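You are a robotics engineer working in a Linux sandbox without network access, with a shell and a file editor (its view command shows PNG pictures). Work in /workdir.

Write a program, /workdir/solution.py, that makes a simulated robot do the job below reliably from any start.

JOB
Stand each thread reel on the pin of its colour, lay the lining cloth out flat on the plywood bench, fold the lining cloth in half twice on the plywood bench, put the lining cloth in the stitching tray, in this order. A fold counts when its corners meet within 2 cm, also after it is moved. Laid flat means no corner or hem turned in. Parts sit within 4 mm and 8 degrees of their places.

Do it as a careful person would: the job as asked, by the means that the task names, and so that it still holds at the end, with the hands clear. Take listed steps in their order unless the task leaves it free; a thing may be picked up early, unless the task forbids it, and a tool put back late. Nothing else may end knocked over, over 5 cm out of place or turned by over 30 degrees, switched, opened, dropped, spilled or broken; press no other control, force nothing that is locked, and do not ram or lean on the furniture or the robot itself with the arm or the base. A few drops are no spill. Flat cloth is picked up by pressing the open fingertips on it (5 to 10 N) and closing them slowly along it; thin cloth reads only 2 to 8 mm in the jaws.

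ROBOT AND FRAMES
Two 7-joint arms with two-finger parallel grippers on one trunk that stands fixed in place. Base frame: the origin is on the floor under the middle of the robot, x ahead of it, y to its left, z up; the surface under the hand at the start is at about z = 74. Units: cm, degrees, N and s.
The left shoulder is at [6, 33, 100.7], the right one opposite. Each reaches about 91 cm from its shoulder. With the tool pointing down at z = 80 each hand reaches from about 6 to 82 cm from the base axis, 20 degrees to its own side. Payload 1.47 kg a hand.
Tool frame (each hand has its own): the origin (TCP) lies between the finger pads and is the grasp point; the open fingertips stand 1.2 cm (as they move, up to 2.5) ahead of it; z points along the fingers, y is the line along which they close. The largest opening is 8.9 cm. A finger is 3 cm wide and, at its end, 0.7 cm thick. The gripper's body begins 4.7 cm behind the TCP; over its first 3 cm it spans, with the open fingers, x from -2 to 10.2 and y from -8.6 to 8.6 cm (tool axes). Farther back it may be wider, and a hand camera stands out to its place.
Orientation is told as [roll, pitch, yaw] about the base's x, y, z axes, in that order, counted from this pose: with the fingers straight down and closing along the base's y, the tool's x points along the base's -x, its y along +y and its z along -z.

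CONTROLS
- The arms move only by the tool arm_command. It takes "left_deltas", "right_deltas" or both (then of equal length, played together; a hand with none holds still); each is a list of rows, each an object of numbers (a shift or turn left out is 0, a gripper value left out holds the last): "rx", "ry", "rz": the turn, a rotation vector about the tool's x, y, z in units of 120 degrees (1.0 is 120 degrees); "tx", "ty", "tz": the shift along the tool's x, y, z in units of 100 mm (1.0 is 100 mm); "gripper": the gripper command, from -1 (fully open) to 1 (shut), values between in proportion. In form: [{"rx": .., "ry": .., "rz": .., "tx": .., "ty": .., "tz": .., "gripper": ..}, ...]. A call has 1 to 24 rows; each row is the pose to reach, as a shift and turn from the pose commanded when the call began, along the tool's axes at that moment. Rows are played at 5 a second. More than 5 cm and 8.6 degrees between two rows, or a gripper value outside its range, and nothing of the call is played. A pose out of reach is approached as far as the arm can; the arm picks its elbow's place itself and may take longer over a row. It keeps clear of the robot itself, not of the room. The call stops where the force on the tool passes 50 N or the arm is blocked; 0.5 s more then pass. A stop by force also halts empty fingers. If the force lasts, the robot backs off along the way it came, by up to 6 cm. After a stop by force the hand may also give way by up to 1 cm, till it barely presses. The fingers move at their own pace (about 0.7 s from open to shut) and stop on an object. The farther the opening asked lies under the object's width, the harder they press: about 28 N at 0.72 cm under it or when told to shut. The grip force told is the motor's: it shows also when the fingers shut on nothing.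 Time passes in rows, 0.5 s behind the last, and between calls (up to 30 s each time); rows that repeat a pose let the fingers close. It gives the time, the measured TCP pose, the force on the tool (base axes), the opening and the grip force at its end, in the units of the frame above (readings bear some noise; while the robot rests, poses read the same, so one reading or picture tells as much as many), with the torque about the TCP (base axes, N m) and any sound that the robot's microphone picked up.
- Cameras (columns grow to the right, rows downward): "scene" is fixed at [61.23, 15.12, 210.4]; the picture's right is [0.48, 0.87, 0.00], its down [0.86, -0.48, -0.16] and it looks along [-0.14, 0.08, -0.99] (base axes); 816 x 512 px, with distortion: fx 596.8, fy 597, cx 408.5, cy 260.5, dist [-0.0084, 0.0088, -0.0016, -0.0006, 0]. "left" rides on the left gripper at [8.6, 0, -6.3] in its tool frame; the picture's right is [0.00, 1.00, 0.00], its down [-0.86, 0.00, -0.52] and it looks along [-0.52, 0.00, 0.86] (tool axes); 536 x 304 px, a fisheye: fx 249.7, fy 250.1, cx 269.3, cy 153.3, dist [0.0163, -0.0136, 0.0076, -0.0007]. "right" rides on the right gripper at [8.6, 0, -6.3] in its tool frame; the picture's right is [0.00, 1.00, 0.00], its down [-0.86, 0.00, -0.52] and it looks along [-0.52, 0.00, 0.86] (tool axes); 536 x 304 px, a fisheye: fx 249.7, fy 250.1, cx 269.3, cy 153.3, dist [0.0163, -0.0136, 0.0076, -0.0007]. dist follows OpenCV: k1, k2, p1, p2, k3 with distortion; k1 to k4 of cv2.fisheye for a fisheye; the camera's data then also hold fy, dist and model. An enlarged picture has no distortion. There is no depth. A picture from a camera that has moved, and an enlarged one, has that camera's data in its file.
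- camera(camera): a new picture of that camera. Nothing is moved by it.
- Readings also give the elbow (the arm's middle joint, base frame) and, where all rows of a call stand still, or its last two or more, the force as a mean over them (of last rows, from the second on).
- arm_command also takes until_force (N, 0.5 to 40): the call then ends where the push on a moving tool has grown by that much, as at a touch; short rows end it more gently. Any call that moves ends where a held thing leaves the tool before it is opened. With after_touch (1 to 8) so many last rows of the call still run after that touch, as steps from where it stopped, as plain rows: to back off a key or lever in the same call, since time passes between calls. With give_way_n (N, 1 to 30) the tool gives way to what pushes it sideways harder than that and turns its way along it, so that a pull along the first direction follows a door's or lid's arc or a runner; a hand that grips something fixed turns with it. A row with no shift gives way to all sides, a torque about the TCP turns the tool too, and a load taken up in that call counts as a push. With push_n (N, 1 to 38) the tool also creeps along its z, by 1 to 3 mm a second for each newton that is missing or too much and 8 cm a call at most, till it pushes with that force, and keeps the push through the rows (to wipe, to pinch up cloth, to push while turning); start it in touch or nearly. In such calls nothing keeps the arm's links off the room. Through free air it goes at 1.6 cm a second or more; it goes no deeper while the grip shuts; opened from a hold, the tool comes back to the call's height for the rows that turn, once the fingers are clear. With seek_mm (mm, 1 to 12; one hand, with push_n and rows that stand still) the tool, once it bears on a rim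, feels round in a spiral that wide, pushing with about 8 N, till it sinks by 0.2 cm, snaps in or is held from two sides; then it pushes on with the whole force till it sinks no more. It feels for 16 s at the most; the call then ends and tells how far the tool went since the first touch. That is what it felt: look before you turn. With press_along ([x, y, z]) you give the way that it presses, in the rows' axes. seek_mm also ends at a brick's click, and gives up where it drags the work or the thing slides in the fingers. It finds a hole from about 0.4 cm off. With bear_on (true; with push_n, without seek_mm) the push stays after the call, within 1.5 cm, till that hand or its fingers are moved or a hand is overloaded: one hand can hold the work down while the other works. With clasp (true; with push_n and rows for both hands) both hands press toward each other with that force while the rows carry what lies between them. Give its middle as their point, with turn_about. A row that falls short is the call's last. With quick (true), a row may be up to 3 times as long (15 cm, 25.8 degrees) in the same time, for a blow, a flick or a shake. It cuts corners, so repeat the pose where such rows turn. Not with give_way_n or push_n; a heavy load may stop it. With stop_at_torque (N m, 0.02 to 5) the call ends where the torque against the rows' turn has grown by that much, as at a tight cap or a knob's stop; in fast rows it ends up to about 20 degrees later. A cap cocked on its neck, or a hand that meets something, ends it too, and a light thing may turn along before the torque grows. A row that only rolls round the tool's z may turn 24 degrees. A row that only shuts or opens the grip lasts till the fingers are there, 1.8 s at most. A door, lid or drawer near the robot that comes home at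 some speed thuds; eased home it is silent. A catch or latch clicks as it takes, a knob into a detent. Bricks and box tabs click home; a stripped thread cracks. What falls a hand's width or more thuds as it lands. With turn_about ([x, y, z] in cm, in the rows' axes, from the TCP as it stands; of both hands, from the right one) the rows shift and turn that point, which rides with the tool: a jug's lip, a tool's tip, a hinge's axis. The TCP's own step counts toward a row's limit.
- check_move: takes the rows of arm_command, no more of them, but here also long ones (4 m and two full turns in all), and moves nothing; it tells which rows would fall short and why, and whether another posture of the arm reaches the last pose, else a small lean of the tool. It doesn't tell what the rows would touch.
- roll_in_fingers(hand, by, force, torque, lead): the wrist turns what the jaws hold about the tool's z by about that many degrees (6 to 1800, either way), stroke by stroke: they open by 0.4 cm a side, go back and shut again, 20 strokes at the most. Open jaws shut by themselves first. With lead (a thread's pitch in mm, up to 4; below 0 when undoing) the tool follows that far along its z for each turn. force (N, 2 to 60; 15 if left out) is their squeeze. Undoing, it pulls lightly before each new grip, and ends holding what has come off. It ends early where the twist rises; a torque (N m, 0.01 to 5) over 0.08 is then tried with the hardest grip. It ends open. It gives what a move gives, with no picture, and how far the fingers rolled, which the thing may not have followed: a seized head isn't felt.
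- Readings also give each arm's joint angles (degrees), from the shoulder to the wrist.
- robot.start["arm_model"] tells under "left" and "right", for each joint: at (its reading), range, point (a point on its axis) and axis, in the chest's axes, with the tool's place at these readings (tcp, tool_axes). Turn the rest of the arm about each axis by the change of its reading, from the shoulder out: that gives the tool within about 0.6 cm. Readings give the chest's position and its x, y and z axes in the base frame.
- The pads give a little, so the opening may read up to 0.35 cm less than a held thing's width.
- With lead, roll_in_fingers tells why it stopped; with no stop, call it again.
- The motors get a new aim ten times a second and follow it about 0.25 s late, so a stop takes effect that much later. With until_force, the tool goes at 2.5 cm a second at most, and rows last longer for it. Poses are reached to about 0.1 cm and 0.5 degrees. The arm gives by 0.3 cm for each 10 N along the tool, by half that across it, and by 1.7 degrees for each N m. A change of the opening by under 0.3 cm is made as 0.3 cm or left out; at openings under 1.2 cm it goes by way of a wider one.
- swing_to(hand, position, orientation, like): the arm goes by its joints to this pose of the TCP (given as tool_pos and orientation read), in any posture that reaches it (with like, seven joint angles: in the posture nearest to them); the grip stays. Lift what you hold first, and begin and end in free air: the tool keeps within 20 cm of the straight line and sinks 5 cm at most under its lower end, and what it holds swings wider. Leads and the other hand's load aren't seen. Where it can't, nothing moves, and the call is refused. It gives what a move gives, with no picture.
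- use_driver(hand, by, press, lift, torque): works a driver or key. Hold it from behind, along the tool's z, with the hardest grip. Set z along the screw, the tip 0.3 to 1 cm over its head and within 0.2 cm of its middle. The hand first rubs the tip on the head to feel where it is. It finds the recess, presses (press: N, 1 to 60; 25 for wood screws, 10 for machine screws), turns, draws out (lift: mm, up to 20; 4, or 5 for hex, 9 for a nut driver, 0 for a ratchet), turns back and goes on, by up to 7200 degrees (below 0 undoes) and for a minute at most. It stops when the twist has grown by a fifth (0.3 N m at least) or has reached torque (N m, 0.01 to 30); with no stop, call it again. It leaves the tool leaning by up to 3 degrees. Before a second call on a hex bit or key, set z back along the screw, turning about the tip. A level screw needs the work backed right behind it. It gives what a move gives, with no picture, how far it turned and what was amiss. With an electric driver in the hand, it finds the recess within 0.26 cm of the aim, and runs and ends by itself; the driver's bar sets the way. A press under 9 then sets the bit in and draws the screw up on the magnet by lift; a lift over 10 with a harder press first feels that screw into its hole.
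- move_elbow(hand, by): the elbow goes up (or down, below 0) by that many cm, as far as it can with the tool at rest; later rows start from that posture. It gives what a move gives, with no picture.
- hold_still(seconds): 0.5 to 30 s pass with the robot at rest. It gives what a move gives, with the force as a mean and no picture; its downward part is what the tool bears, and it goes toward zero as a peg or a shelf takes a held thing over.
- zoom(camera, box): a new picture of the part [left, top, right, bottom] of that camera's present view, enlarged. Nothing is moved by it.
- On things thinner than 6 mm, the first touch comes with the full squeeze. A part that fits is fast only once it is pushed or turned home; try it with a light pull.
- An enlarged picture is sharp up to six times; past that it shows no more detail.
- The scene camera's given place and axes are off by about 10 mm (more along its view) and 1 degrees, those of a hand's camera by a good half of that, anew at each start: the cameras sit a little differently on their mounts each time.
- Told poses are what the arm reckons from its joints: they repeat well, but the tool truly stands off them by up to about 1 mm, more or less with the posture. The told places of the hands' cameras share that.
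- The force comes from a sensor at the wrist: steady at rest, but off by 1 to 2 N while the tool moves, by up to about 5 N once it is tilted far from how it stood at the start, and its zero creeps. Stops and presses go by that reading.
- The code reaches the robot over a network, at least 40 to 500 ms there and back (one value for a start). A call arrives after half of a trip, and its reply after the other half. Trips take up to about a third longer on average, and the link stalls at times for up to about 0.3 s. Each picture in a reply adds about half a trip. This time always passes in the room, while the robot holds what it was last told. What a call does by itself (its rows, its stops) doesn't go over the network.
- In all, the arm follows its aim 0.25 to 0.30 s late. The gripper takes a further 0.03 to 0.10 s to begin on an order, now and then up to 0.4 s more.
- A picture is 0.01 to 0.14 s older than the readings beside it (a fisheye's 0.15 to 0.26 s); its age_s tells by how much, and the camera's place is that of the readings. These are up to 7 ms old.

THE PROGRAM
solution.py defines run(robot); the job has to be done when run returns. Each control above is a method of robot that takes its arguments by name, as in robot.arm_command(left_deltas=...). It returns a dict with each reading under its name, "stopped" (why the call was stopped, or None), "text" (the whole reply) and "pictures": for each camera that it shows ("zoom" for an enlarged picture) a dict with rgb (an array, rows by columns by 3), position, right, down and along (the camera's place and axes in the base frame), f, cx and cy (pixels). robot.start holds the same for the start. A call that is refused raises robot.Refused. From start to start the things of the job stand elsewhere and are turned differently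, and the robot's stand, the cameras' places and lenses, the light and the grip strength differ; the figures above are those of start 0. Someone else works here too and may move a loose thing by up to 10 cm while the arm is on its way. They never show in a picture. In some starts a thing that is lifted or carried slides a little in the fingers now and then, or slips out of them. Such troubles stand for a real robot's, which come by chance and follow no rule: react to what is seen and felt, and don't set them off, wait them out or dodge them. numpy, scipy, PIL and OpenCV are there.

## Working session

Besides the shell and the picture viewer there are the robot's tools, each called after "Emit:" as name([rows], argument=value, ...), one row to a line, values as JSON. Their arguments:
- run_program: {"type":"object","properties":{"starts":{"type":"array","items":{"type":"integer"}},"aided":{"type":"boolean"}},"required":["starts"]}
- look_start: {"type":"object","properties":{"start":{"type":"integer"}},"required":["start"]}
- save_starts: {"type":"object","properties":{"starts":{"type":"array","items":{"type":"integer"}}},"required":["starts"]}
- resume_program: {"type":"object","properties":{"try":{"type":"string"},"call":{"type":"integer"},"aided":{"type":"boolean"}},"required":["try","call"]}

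Start 0 reads:
time_s: 0.0
left_tool_pos: [39.2, 52.12, 108.39]
left_orientation: [0.0, 0.0, 0.0]
left_ft_force: [0.0, 0.0, 0.0]
left_wrist_torque: [0.0, 0.0, 0.0]
left_width: 8.89
left_finger_force: 0.0
left_joint angles: [-53.2, -19.6, 19.1, 116.2, 6.3, 82.5, 144.0]
left_elbow: [4.29, 27.8, 130.0]
right_tool_pos: [38.75, 5.99, 106.76]
right_orientation: [0.1, -0.1, 0.0]
right_ft_force: [0.0, 0.0, 0.0]
right_wrist_torque: [0.0, 0.0, 0.0]
right_width: 8.89
right_finger_force: 0.0
right_joint angles: [45.9, 5.9, 4.4, 93.4, -0.5, 80.6, -129.6]
right_elbow: [11.39, -26.8, 129.31]
chest position: [-0.01, -0.0, 100.7]
chest axes: [[1.0, -0.0002, 0.0], [0.0002, 1.0, 0.0], [0.0, 0.0, 1.0]]
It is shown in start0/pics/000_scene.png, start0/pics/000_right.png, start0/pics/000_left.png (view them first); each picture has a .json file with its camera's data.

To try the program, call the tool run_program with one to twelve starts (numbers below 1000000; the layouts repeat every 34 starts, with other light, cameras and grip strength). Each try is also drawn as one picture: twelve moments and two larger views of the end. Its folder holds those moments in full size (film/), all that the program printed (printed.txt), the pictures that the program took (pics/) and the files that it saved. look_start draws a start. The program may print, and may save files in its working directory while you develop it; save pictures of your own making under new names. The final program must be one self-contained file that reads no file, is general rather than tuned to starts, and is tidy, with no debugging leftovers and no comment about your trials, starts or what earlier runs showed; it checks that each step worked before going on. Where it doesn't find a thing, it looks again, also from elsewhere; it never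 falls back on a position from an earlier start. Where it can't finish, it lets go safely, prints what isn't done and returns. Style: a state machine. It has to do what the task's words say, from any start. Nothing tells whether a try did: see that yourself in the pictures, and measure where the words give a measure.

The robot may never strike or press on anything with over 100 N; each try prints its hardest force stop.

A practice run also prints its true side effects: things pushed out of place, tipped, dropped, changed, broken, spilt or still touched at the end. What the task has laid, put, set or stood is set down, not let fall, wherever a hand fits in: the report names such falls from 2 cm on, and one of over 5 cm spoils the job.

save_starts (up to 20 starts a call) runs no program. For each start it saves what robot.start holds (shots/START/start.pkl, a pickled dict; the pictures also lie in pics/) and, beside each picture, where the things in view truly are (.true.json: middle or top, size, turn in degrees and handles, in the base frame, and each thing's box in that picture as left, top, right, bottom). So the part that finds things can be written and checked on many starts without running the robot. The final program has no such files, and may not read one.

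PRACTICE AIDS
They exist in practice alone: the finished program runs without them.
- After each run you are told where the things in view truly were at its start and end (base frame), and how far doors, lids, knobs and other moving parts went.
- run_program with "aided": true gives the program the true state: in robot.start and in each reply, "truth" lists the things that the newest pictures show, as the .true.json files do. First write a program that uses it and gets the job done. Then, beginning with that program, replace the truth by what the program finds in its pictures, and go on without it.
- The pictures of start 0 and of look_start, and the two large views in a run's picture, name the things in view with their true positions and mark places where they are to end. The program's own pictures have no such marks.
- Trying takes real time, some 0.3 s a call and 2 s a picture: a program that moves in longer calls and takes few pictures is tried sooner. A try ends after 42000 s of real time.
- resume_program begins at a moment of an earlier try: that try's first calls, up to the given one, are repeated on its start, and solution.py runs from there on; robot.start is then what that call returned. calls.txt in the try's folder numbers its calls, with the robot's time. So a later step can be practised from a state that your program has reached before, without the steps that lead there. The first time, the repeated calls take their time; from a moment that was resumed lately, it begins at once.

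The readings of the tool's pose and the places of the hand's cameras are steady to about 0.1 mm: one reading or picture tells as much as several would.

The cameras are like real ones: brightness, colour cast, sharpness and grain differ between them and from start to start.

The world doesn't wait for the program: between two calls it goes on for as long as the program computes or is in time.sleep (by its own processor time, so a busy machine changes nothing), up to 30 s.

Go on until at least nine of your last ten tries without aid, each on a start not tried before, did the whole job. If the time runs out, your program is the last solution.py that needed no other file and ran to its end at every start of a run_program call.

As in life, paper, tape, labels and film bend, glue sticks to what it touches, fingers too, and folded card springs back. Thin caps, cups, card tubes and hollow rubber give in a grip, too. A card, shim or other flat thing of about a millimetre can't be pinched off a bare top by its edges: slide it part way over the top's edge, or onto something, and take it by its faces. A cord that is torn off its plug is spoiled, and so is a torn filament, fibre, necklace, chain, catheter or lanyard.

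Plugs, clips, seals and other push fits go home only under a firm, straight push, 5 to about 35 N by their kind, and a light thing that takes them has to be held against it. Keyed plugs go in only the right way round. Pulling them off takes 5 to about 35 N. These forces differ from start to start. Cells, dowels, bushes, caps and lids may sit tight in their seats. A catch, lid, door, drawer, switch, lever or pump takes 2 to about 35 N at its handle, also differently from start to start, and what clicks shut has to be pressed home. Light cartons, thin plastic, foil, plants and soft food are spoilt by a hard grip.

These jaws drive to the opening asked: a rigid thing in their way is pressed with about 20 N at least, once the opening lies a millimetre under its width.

```bash
cd /workdir && ls -laR . | head -50 && cat start0/pics/*.json && nproc && free -g && python3 -c "import cv2, numpy, scipy; print(cv2.__version__, numpy.__version__, scipy.__version__)"
```

```text
.:
total 16
drwxr-xr-x  4 agent agent 4096 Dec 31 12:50 .
drwxr-xr-x 22 root  root  4096 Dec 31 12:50 ..
drwxr-xr-x  2 agent agent 4096 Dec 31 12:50 pics
drwxr-xr-x  3 agent agent 4096 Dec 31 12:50 start0

./pics:
total 8
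drwxr-xr-x 2 agent agent 4096 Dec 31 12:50 .
drwxr-xr-x 4 agent agent 4096 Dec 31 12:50 ..

./start0:
total 12
drwxr-xr-x 3 agent agent 4096 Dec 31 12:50 .
drwxr-xr-x 4 agent agent 4096 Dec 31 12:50 ..
drwxr-xr-x 2 agent agent 4096 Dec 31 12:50 pics

./start0/pics:
total 1008
drwxr-xr-x 2 agent agent   4096 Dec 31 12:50 .
drwxr-xr-x 3 agent agent   4096 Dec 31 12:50 ..
-rw-r--r-- 1 agent agent    272 Jan  1  1970 000_left.json
-rw-r--r-- 1 agent agent 245179 Jan  1  1970 000_left.png
-rw-r--r-- 1 agent agent    268 Jan  1  1970 000_right.json
-rw-r--r-- 1 agent agent 223790 Jan  1  1970 000_right.png
-rw-r--r-- 1 agent agent    272 Jan  1  1970 000_scene.json
-rw-r--r-- 1 agent agent 538589 Jan  1  1970 000_scene.png
{"position": [30.68, 52.06, 114.69], "right": [0.0012, 1.0, -0.0006], "down": [0.8563, -0.0008, 0.5166], "along": [0.5166, -0.0011, -0.8563], "f": 249.7, "cx": 269.3, "cy": 153.3, "fy": 250.1, "dist": [0.0163, -0.0136, 0.0076, -0.0007], "model": "fisheye", "age_s": 0.232}{"position": [30.06, 5.89, 113.16], "right": [0.0009, 1.0, 0.0008], "down": [0.8548, -0.0011, 0.5189], "along": [0.519, 0.0002, -0.8548], "f": 249.7, "cx": 269.3, "cy": 153.3, "fy": 250.1, "dist": [0.0163, -0.0136, 0.0076, -0.0007], "model": "fisheye", "age_s": 0.188}{"position": [61.23, 15.12, 210.4], "right": [0.4847, 0.8747, 0.0], "down": [0.8634, -0.4785, -0.16], "along": [-0.1399, 0.0776, -0.9871], "f": 596.8, "cx": 408.5, "cy": 260.5, "fy": 597.0, "dist": [-0.0084, 0.0088, -0.0016, -0.0006, 0], "model": "radial", "age_s": 0.105}2
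               total        used        free      shared  buff/cache   available
Mem:               3           0           3           0           0           3
Swap:              0           0           0
4.12.0 2.3.5 1.16.1
```

View /workdir/start0/pics/000_scene.png

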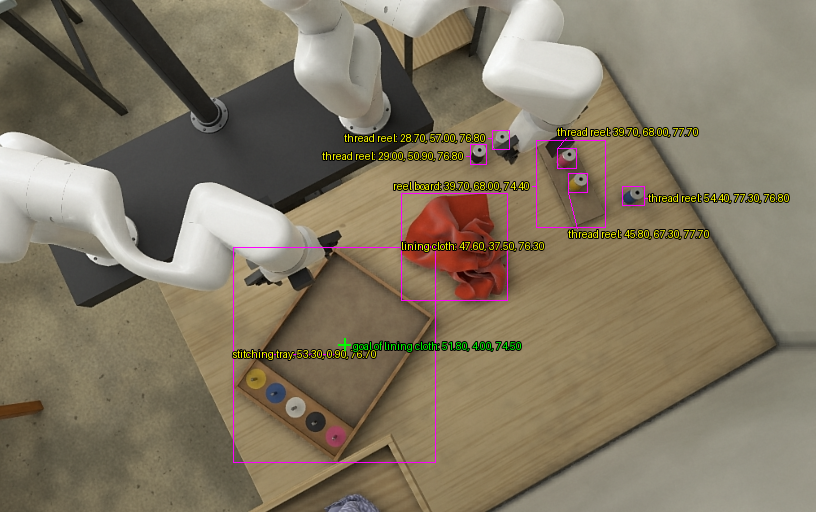

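View /workdir/start0/pics/000_right.png

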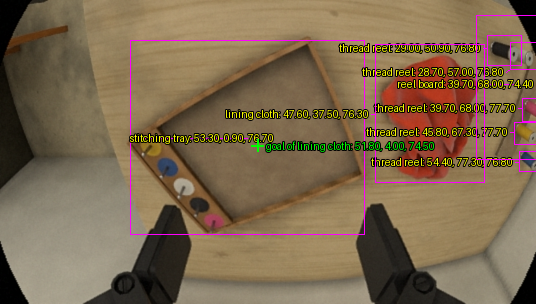

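View /workdir/start0/pics/000_left.png

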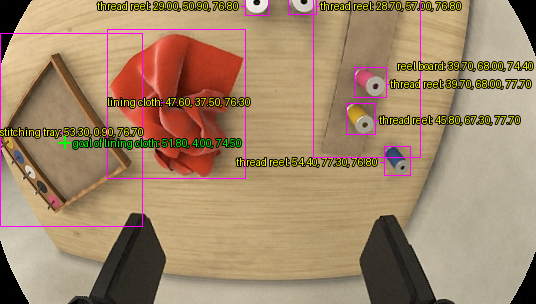

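Emit:
save_starts(starts=[0,1,2,3,4,5,6,7,8,9,10,11,12,13,14,15,16,17,18,19])

```text
shots/0: start.pkl, pics/000_scene.true.json, pics/000_right.true.json, pics/000_left.true.json
shots/1: start.pkl, pics/000_scene.true.json, pics/000_right.true.json, pics/000_left.true.json
shots/2: start.pkl, pics/000_scene.true.json, pics/000_right.true.json, pics/000_left.true.json
shots/3: start.pkl, pics/000_scene.true.json, pics/000_right.true.json, pics/000_left.true.json
shots/4: start.pkl, pics/000_scene.true.json, pics/000_right.true.json, pics/000_left.true.json
shots/5: start.pkl, pics/000_scene.true.json, pics/000_right.true.json, pics/000_left.true.json
shots/6: start.pkl, pics/000_scene.true.json, pics/000_right.true.json, pics/000_left.true.json
shots/7: start.pkl, pics/000_scene.true.json, pics/000_right.true.json, pics/000_left.true.json
shots/8: start.pkl, pics/000_scene.true.json, pics/000_right.true.json, pics/000_left.true.json
shots/9: start.pkl, pics/000_scene.true.json, pics/000_right.true.json, pics/000_left.true.json
shots/10: start.pkl, pics/000_scene.true.json, pics/000_right.true.json, pics/000_left.true.json
shots/11: start.pkl, pics/000_scene.true.json, pics/000_right.true.json, pics/000_left.true.json
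shots/12: start.pkl, pics/000_scene.true.json, pics/000_right.true.json, pics/000_left.true.json
shots/13: start.pkl, pics/000_scene.true.json, pics/000_right.true.json, pics/000_left.true.json
shots/14: start.pkl, pics/000_scene.true.json, pics/000_right.true.json, pics/000_left.true.json
shots/15: start.pkl, pics/000_scene.true.json, pics/000_right.true.json, pics/000_left.true.json
shots/16: start.pkl, pics/000_scene.true.json, pics/000_right.true.json, pics/000_left.true.json
shots/17: start.pkl, pics/000_scene.true.json, pics/000_right.true.json, pics/000_left.true.json
shots/18: start.pkl, pics/000_scene.true.json, pics/000_right.true.json, pics/000_left.true.json
shots/19: start.pkl, pics/000_scene.true.json, pics/000_right.true.json, pics/000_left.true.json
```

```bash
cd /workdir && ls -R shots/0 && cat shots/0/pics/000_scene.true.json && python3 -c "
import pickle
d=pickle.load(open('shots/0/start.pkl','rb'))
for k,v in d.items():
    if k=='pictures':
        for c,p in v.items(): print(c,{a:(b if a!='rgb' else b.shape) for a,b in p.items()})
    else: print(k,repr(v))
"; pip list 2>/dev/null
```

```text
shots/0:
pics
start.pkl

shots/0/pics:
000_left.json
000_left.png
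000_left.true.json
000_right.json
000_right.png
000_right.true.json
000_scene.json
000_scene.png
000_scene.true.json
{"time_s": 0.0, "things": [{"name": "stitching tray", "centre": [53.3, 0.9, 76.7], "size": [28.0, 38.0, 5.5], "yaw": -153.0, "tilt": 0, "foot_top_z": [74.0, 79.5], "box": [233, 247, 435, 462]}, {"name": "thread reel", "centre": [54.4, 77.3, 76.8], "size": [3.0, 3.0, 5.6], "yaw": -40.0, "tilt": 0, "foot_top_z": [74.0, 79.6], "box": [622, 186, 644, 205]}, {"name": "thread reel", "centre": [28.7, 57.0, 76.8], "size": [3.0, 3.0, 5.6], "yaw": -42.0, "tilt": 0, "foot_top_z": [74.0, 79.6], "box": [492, 130, 509, 149]}, {"name": "thread reel", "centre": [39.7, 68.0, 77.7], "size": [3.0, 3.0, 5.6], "yaw": -96.0, "tilt": 0, "foot_top_z": [74.9, 80.5], "box": [557, 148, 576, 168]}, {"name": "thread reel", "centre": [45.8, 67.3, 77.7], "size": [3.0, 3.0, 5.6], "yaw": -96.0, "tilt": 0, "foot_top_z": [74.9, 80.5], "box": [568, 173, 587, 192]}, {"name": "thread reel", "centre": [29.0, 50.9, 76.8], "size": [3.0, 3.0, 5.6], "yaw": 16.0, "tilt": 0, "foot_top_z": [74.0, 79.6], "box": [470, 144, 486, 164]}, {"name": "lining cloth", "centre": [47.6, 37.5, 76.3], "corners": [[59.6, 40.0, 74.1], [37.5, 48.6, 74.1], [33.5, 34.8, 74.4], [42.6, 24.9, 75.3]], "top_z": 81.7, "own_corners": [[54.3, 44.1, 74.9], [58.1, 34.3, 74.6], [41.0, 28.3, 74.1], [37.5, 48.6, 74.1]], "lies_open": 0.26, "box": [401, 193, 507, 300]}, {"name": "plywood bench", "top": [59.5, 30.7, 74.0], "size": [116.5, 79.0], "yaw": -90.0}, {"name": "stitching tray", "top": [51.8, 4.0, 74.5], "size": [26.0, 29.0], "yaw": -153.0}, {"name": "reel board", "centre": [39.7, 68.0, 74.4], "size": [8.0, 30.0, 0.9], "yaw": -96.0, "tilt": 0, "foot_top_z": [74.0, 74.9], "box": [536, 140, 605, 227]}]}stopped None
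text 'time_s: 0.0\nleft_tool_pos: [39.2, 52.12, 108.39]\nleft_orientation: [0.0, 0.0, 0.0]\nleft_ft_force: [0.0, 0.0, 0.0]\nleft_wrist_torque: [0.0, 0.0, 0.0]\nleft_width: 8.89\nleft_finger_force: 0.0\nleft_joint angles: [-53.2, -19.6, 19.1, 116.2, 6.3, 82.5, 144.0]\nleft_elbow: [4.29, 27.8, 130.0]\nright_tool_pos: [38.75, 5.99, 106.76]\nright_orientation: [0.1, -0.1, 0.0]\nright_ft_force: [0.0, 0.0, 0.0]\nright_wrist_torque: [0.0, 0.0, 0.0]\nright_width: 8.89\nright_finger_force: 0.0\nright_joint angles: [45.9, 5.9, 4.4, 93.4, -0.5, 80.6, -129.6]\nright_elbow: [11.39, -26.8, 129.31]\nchest position: [-0.01, -0.0, 100.7]\nchest axes: [[1.0, -0.0002, 0.0], [0.0002, 1.0, 0.0], [0.0, 0.0, 1.0]]'
time_s 0.0
left_tool_pos [39.2, 52.12, 108.39]
left_orientation [0.0, 0.0, 0.0]
left_ft_force [0.0, 0.0, 0.0]
left_wrist_torque [0.0, 0.0, 0.0]
left_width 8.89
left_finger_force 0.0
left_joint angles [-53.2, -19.6, 19.1, 116.2, 6.3, 82.5, 144.0]
left_elbow [4.29, 27.8, 130.0]
right_tool_pos [38.75, 5.99, 106.76]
right_orientation [0.1, -0.1, 0.0]
right_ft_force [0.0, 0.0, 0.0]
right_wrist_torque [0.0, 0.0, 0.0]
right_width 8.89
right_finger_force 0.0
right_joint angles [45.9, 5.9, 4.4, 93.4, -0.5, 80.6, -129.6]
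right_elbow [11.39, -26.8, 129.31]
chest position [-0.01, -0.0, 100.7]
chest axes [[1.0, -0.0002, 0.0], [0.0002, 1.0, 0.0], [0.0, 0.0, 1.0]]
scene {'position': array([ 61.23,  15.12, 210.4 ]), 'right': array([0.4847, 0.8747, 0.    ]), 'down': array([ 0.8634, -0.4785, -0.16  ]), 'along': array([-0.1399,  0.0776, -0.9871]), 'f': 596.8, 'cx': 408.5, 'cy': 260.5, 'fy': 597.0, 'dist': array([-0.0084,  0.0088, -0.0016, -0.0006,  0.    ]), 'model': 'radial', 'age_s': 0.105, 'rgb': (512, 816, 3)}
right {'position': array([ 30.06,   5.89, 113.16]), 'right': array([9.e-04, 1.e+00, 8.e-04]), 'down': array([ 0.8548, -0.0011,  0.5189]), 'along': array([ 5.190e-01,  2.000e-04, -8.548e-01]), 'f': 249.7, 'cx': 269.3, 'cy': 153.3, 'fy': 250.1, 'dist': array([ 0.0163, -0.0136,  0.0076, -0.0007]), 'model': 'fisheye', 'age_s': 0.188, 'rgb': (304, 536, 3)}
left {'position': array([ 30.68,  52.06, 114.69]), 'right': array([ 1.2e-03,  1.0e+00, -6.0e-04]), 'down': array([ 8.563e-01, -8.000e-04,  5.166e-01]), 'along': array([ 0.5166, -0.0011, -0.8563]), 'f': 249.7, 'cx': 269.3, 'cy': 153.3, 'fy': 250.1, 'dist': array([ 0.0163, -0.0136,  0.0076, -0.0007]), 'model': 'fisheye', 'age_s': 0.232, 'rgb': (304, 536, 3)}
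arm_model {'left': {'at': [-53.18, -19.64, 19.08, 116.24, 6.35, 82.49, 144.0], 'range': [[-175.0, 175.0], [-116.0, 118.0], [-175.0, 175.0], [-3.0, 181.0], [-175.0, 175.0], [-95.0, 178.0], [-175.0, 175.0]], 'point': [[6.0, 33.0, 0.0], [6.0, 33.0, 0.0], [0.1, 25.12, 27.6], [4.27, 27.83, 29.26], [33.07, 47.67, 32.39], [33.07, 47.67, 32.39], [39.22, 52.13, 22.69]], 'axis': [[0.0, 0.0, -1.0], [-0.8005, 0.5993, 0.0], [0.2014, 0.2691, -0.9418], [-0.572, 0.8129, 0.1099], [-0.8023, -0.5823, 0.1316], [-0.5874, 0.8093, 0.0003], [0.0009, 0.0003, 1.0]], 'slides': [False, False, False, False, False, False, False], 'tcp': [39.2, 52.13, 7.71], 'tool_axes': [[-1.0, 0.0005, 0.0009], [0.0005, 1.0, -0.0003], [-0.0009, -0.0003, -1.0]]}, 'right': {'at': [45.87, 5.89, 4.42, 93.41, -0.5, 80.61, -129.64], 'range': [[-175.0, 175.0], [-116.0, 118.0], [-175.0, 175.0], [-3.0, 181.0], [-175.0, 175.0], [-95.0, 178.0], [-175.0, 175.0]], 'point': [[6.0, -33.0, 0.0], [6.0, -33.0, 0.0], [8.09, -30.84, 29.15], [11.43, -26.82, 28.61], [33.85, 0.12, 30.73], [33.85, 0.12, 30.73], [38.71, 5.98, 21.05]], 'axis': [[0.0, 0.0, 1.0], [-0.7178, 0.6963, 0.0], [0.0714, 0.0736, 0.9947], [-0.769, 0.6392, 0.0079], [0.6299, 0.7598, -0.1612], [-0.7699, 0.6381, -0.0008], [0.0018, 0.001, -1.0]], 'slides': [False, False, False, False, False, False, False], 'tcp': [38.74, 6.0, 6.07], 'tool_axes': [[-1.0, 0.0003, -0.0018], [0.0003, 1.0, 0.001], [0.0018, 0.001, -1.0]]}}
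```

Emit:
save_starts(starts=[20,21,22,23,24,25,26,27,28,29,30,31,32,33,34,35,36,37,38,39])

```text
shots/20: start.pkl, pics/000_scene.true.json, pics/000_right.true.json, pics/000_left.true.json
shots/21: start.pkl, pics/000_scene.true.json, pics/000_right.true.json, pics/000_left.true.json
shots/22: start.pkl, pics/000_scene.true.json, pics/000_right.true.json, pics/000_left.true.json
shots/23: start.pkl, pics/000_scene.true.json, pics/000_right.true.json, pics/000_left.true.json
shots/24: start.pkl, pics/000_scene.true.json, pics/000_right.true.json, pics/000_left.true.json
shots/25: start.pkl, pics/000_scene.true.json, pics/000_right.true.json, pics/000_left.true.json
shots/26: start.pkl, pics/000_scene.true.json, pics/000_right.true.json, pics/000_left.true.json
shots/27: start.pkl, pics/000_scene.true.json, pics/000_right.true.json, pics/000_left.true.json
shots/28: start.pkl, pics/000_scene.true.json, pics/000_right.true.json, pics/000_left.true.json
shots/29: start.pkl, pics/000_scene.true.json, pics/000_right.true.json, pics/000_left.true.json
shots/30: start.pkl, pics/000_scene.true.json, pics/000_right.true.json, pics/000_left.true.json
shots/31: start.pkl, pics/000_scene.true.json, pics/000_right.true.json, pics/000_left.true.json
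shots/32: start.pkl, pics/000_scene.true.json, pics/000_right.true.json, pics/000_left.true.json
shots/33: start.pkl, pics/000_scene.true.json, pics/000_right.true.json, pics/000_left.true.json
shots/34: start.pkl, pics/000_scene.true.json, pics/000_right.true.json, pics/000_left.true.json
shots/35: start.pkl, pics/000_scene.true.json, pics/000_right.true.json, pics/000_left.true.json
shots/36: start.pkl, pics/000_scene.true.json, pics/000_right.true.json, pics/000_left.true.json
shots/37: start.pkl, pics/000_scene.true.json, pics/000_right.true.json, pics/000_left.true.json
shots/38: start.pkl, pics/000_scene.true.json, pics/000_right.true.json, pics/000_left.true.json
shots/39: start.pkl, pics/000_scene.true.json, pics/000_right.true.json, pics/000_left.true.json
```

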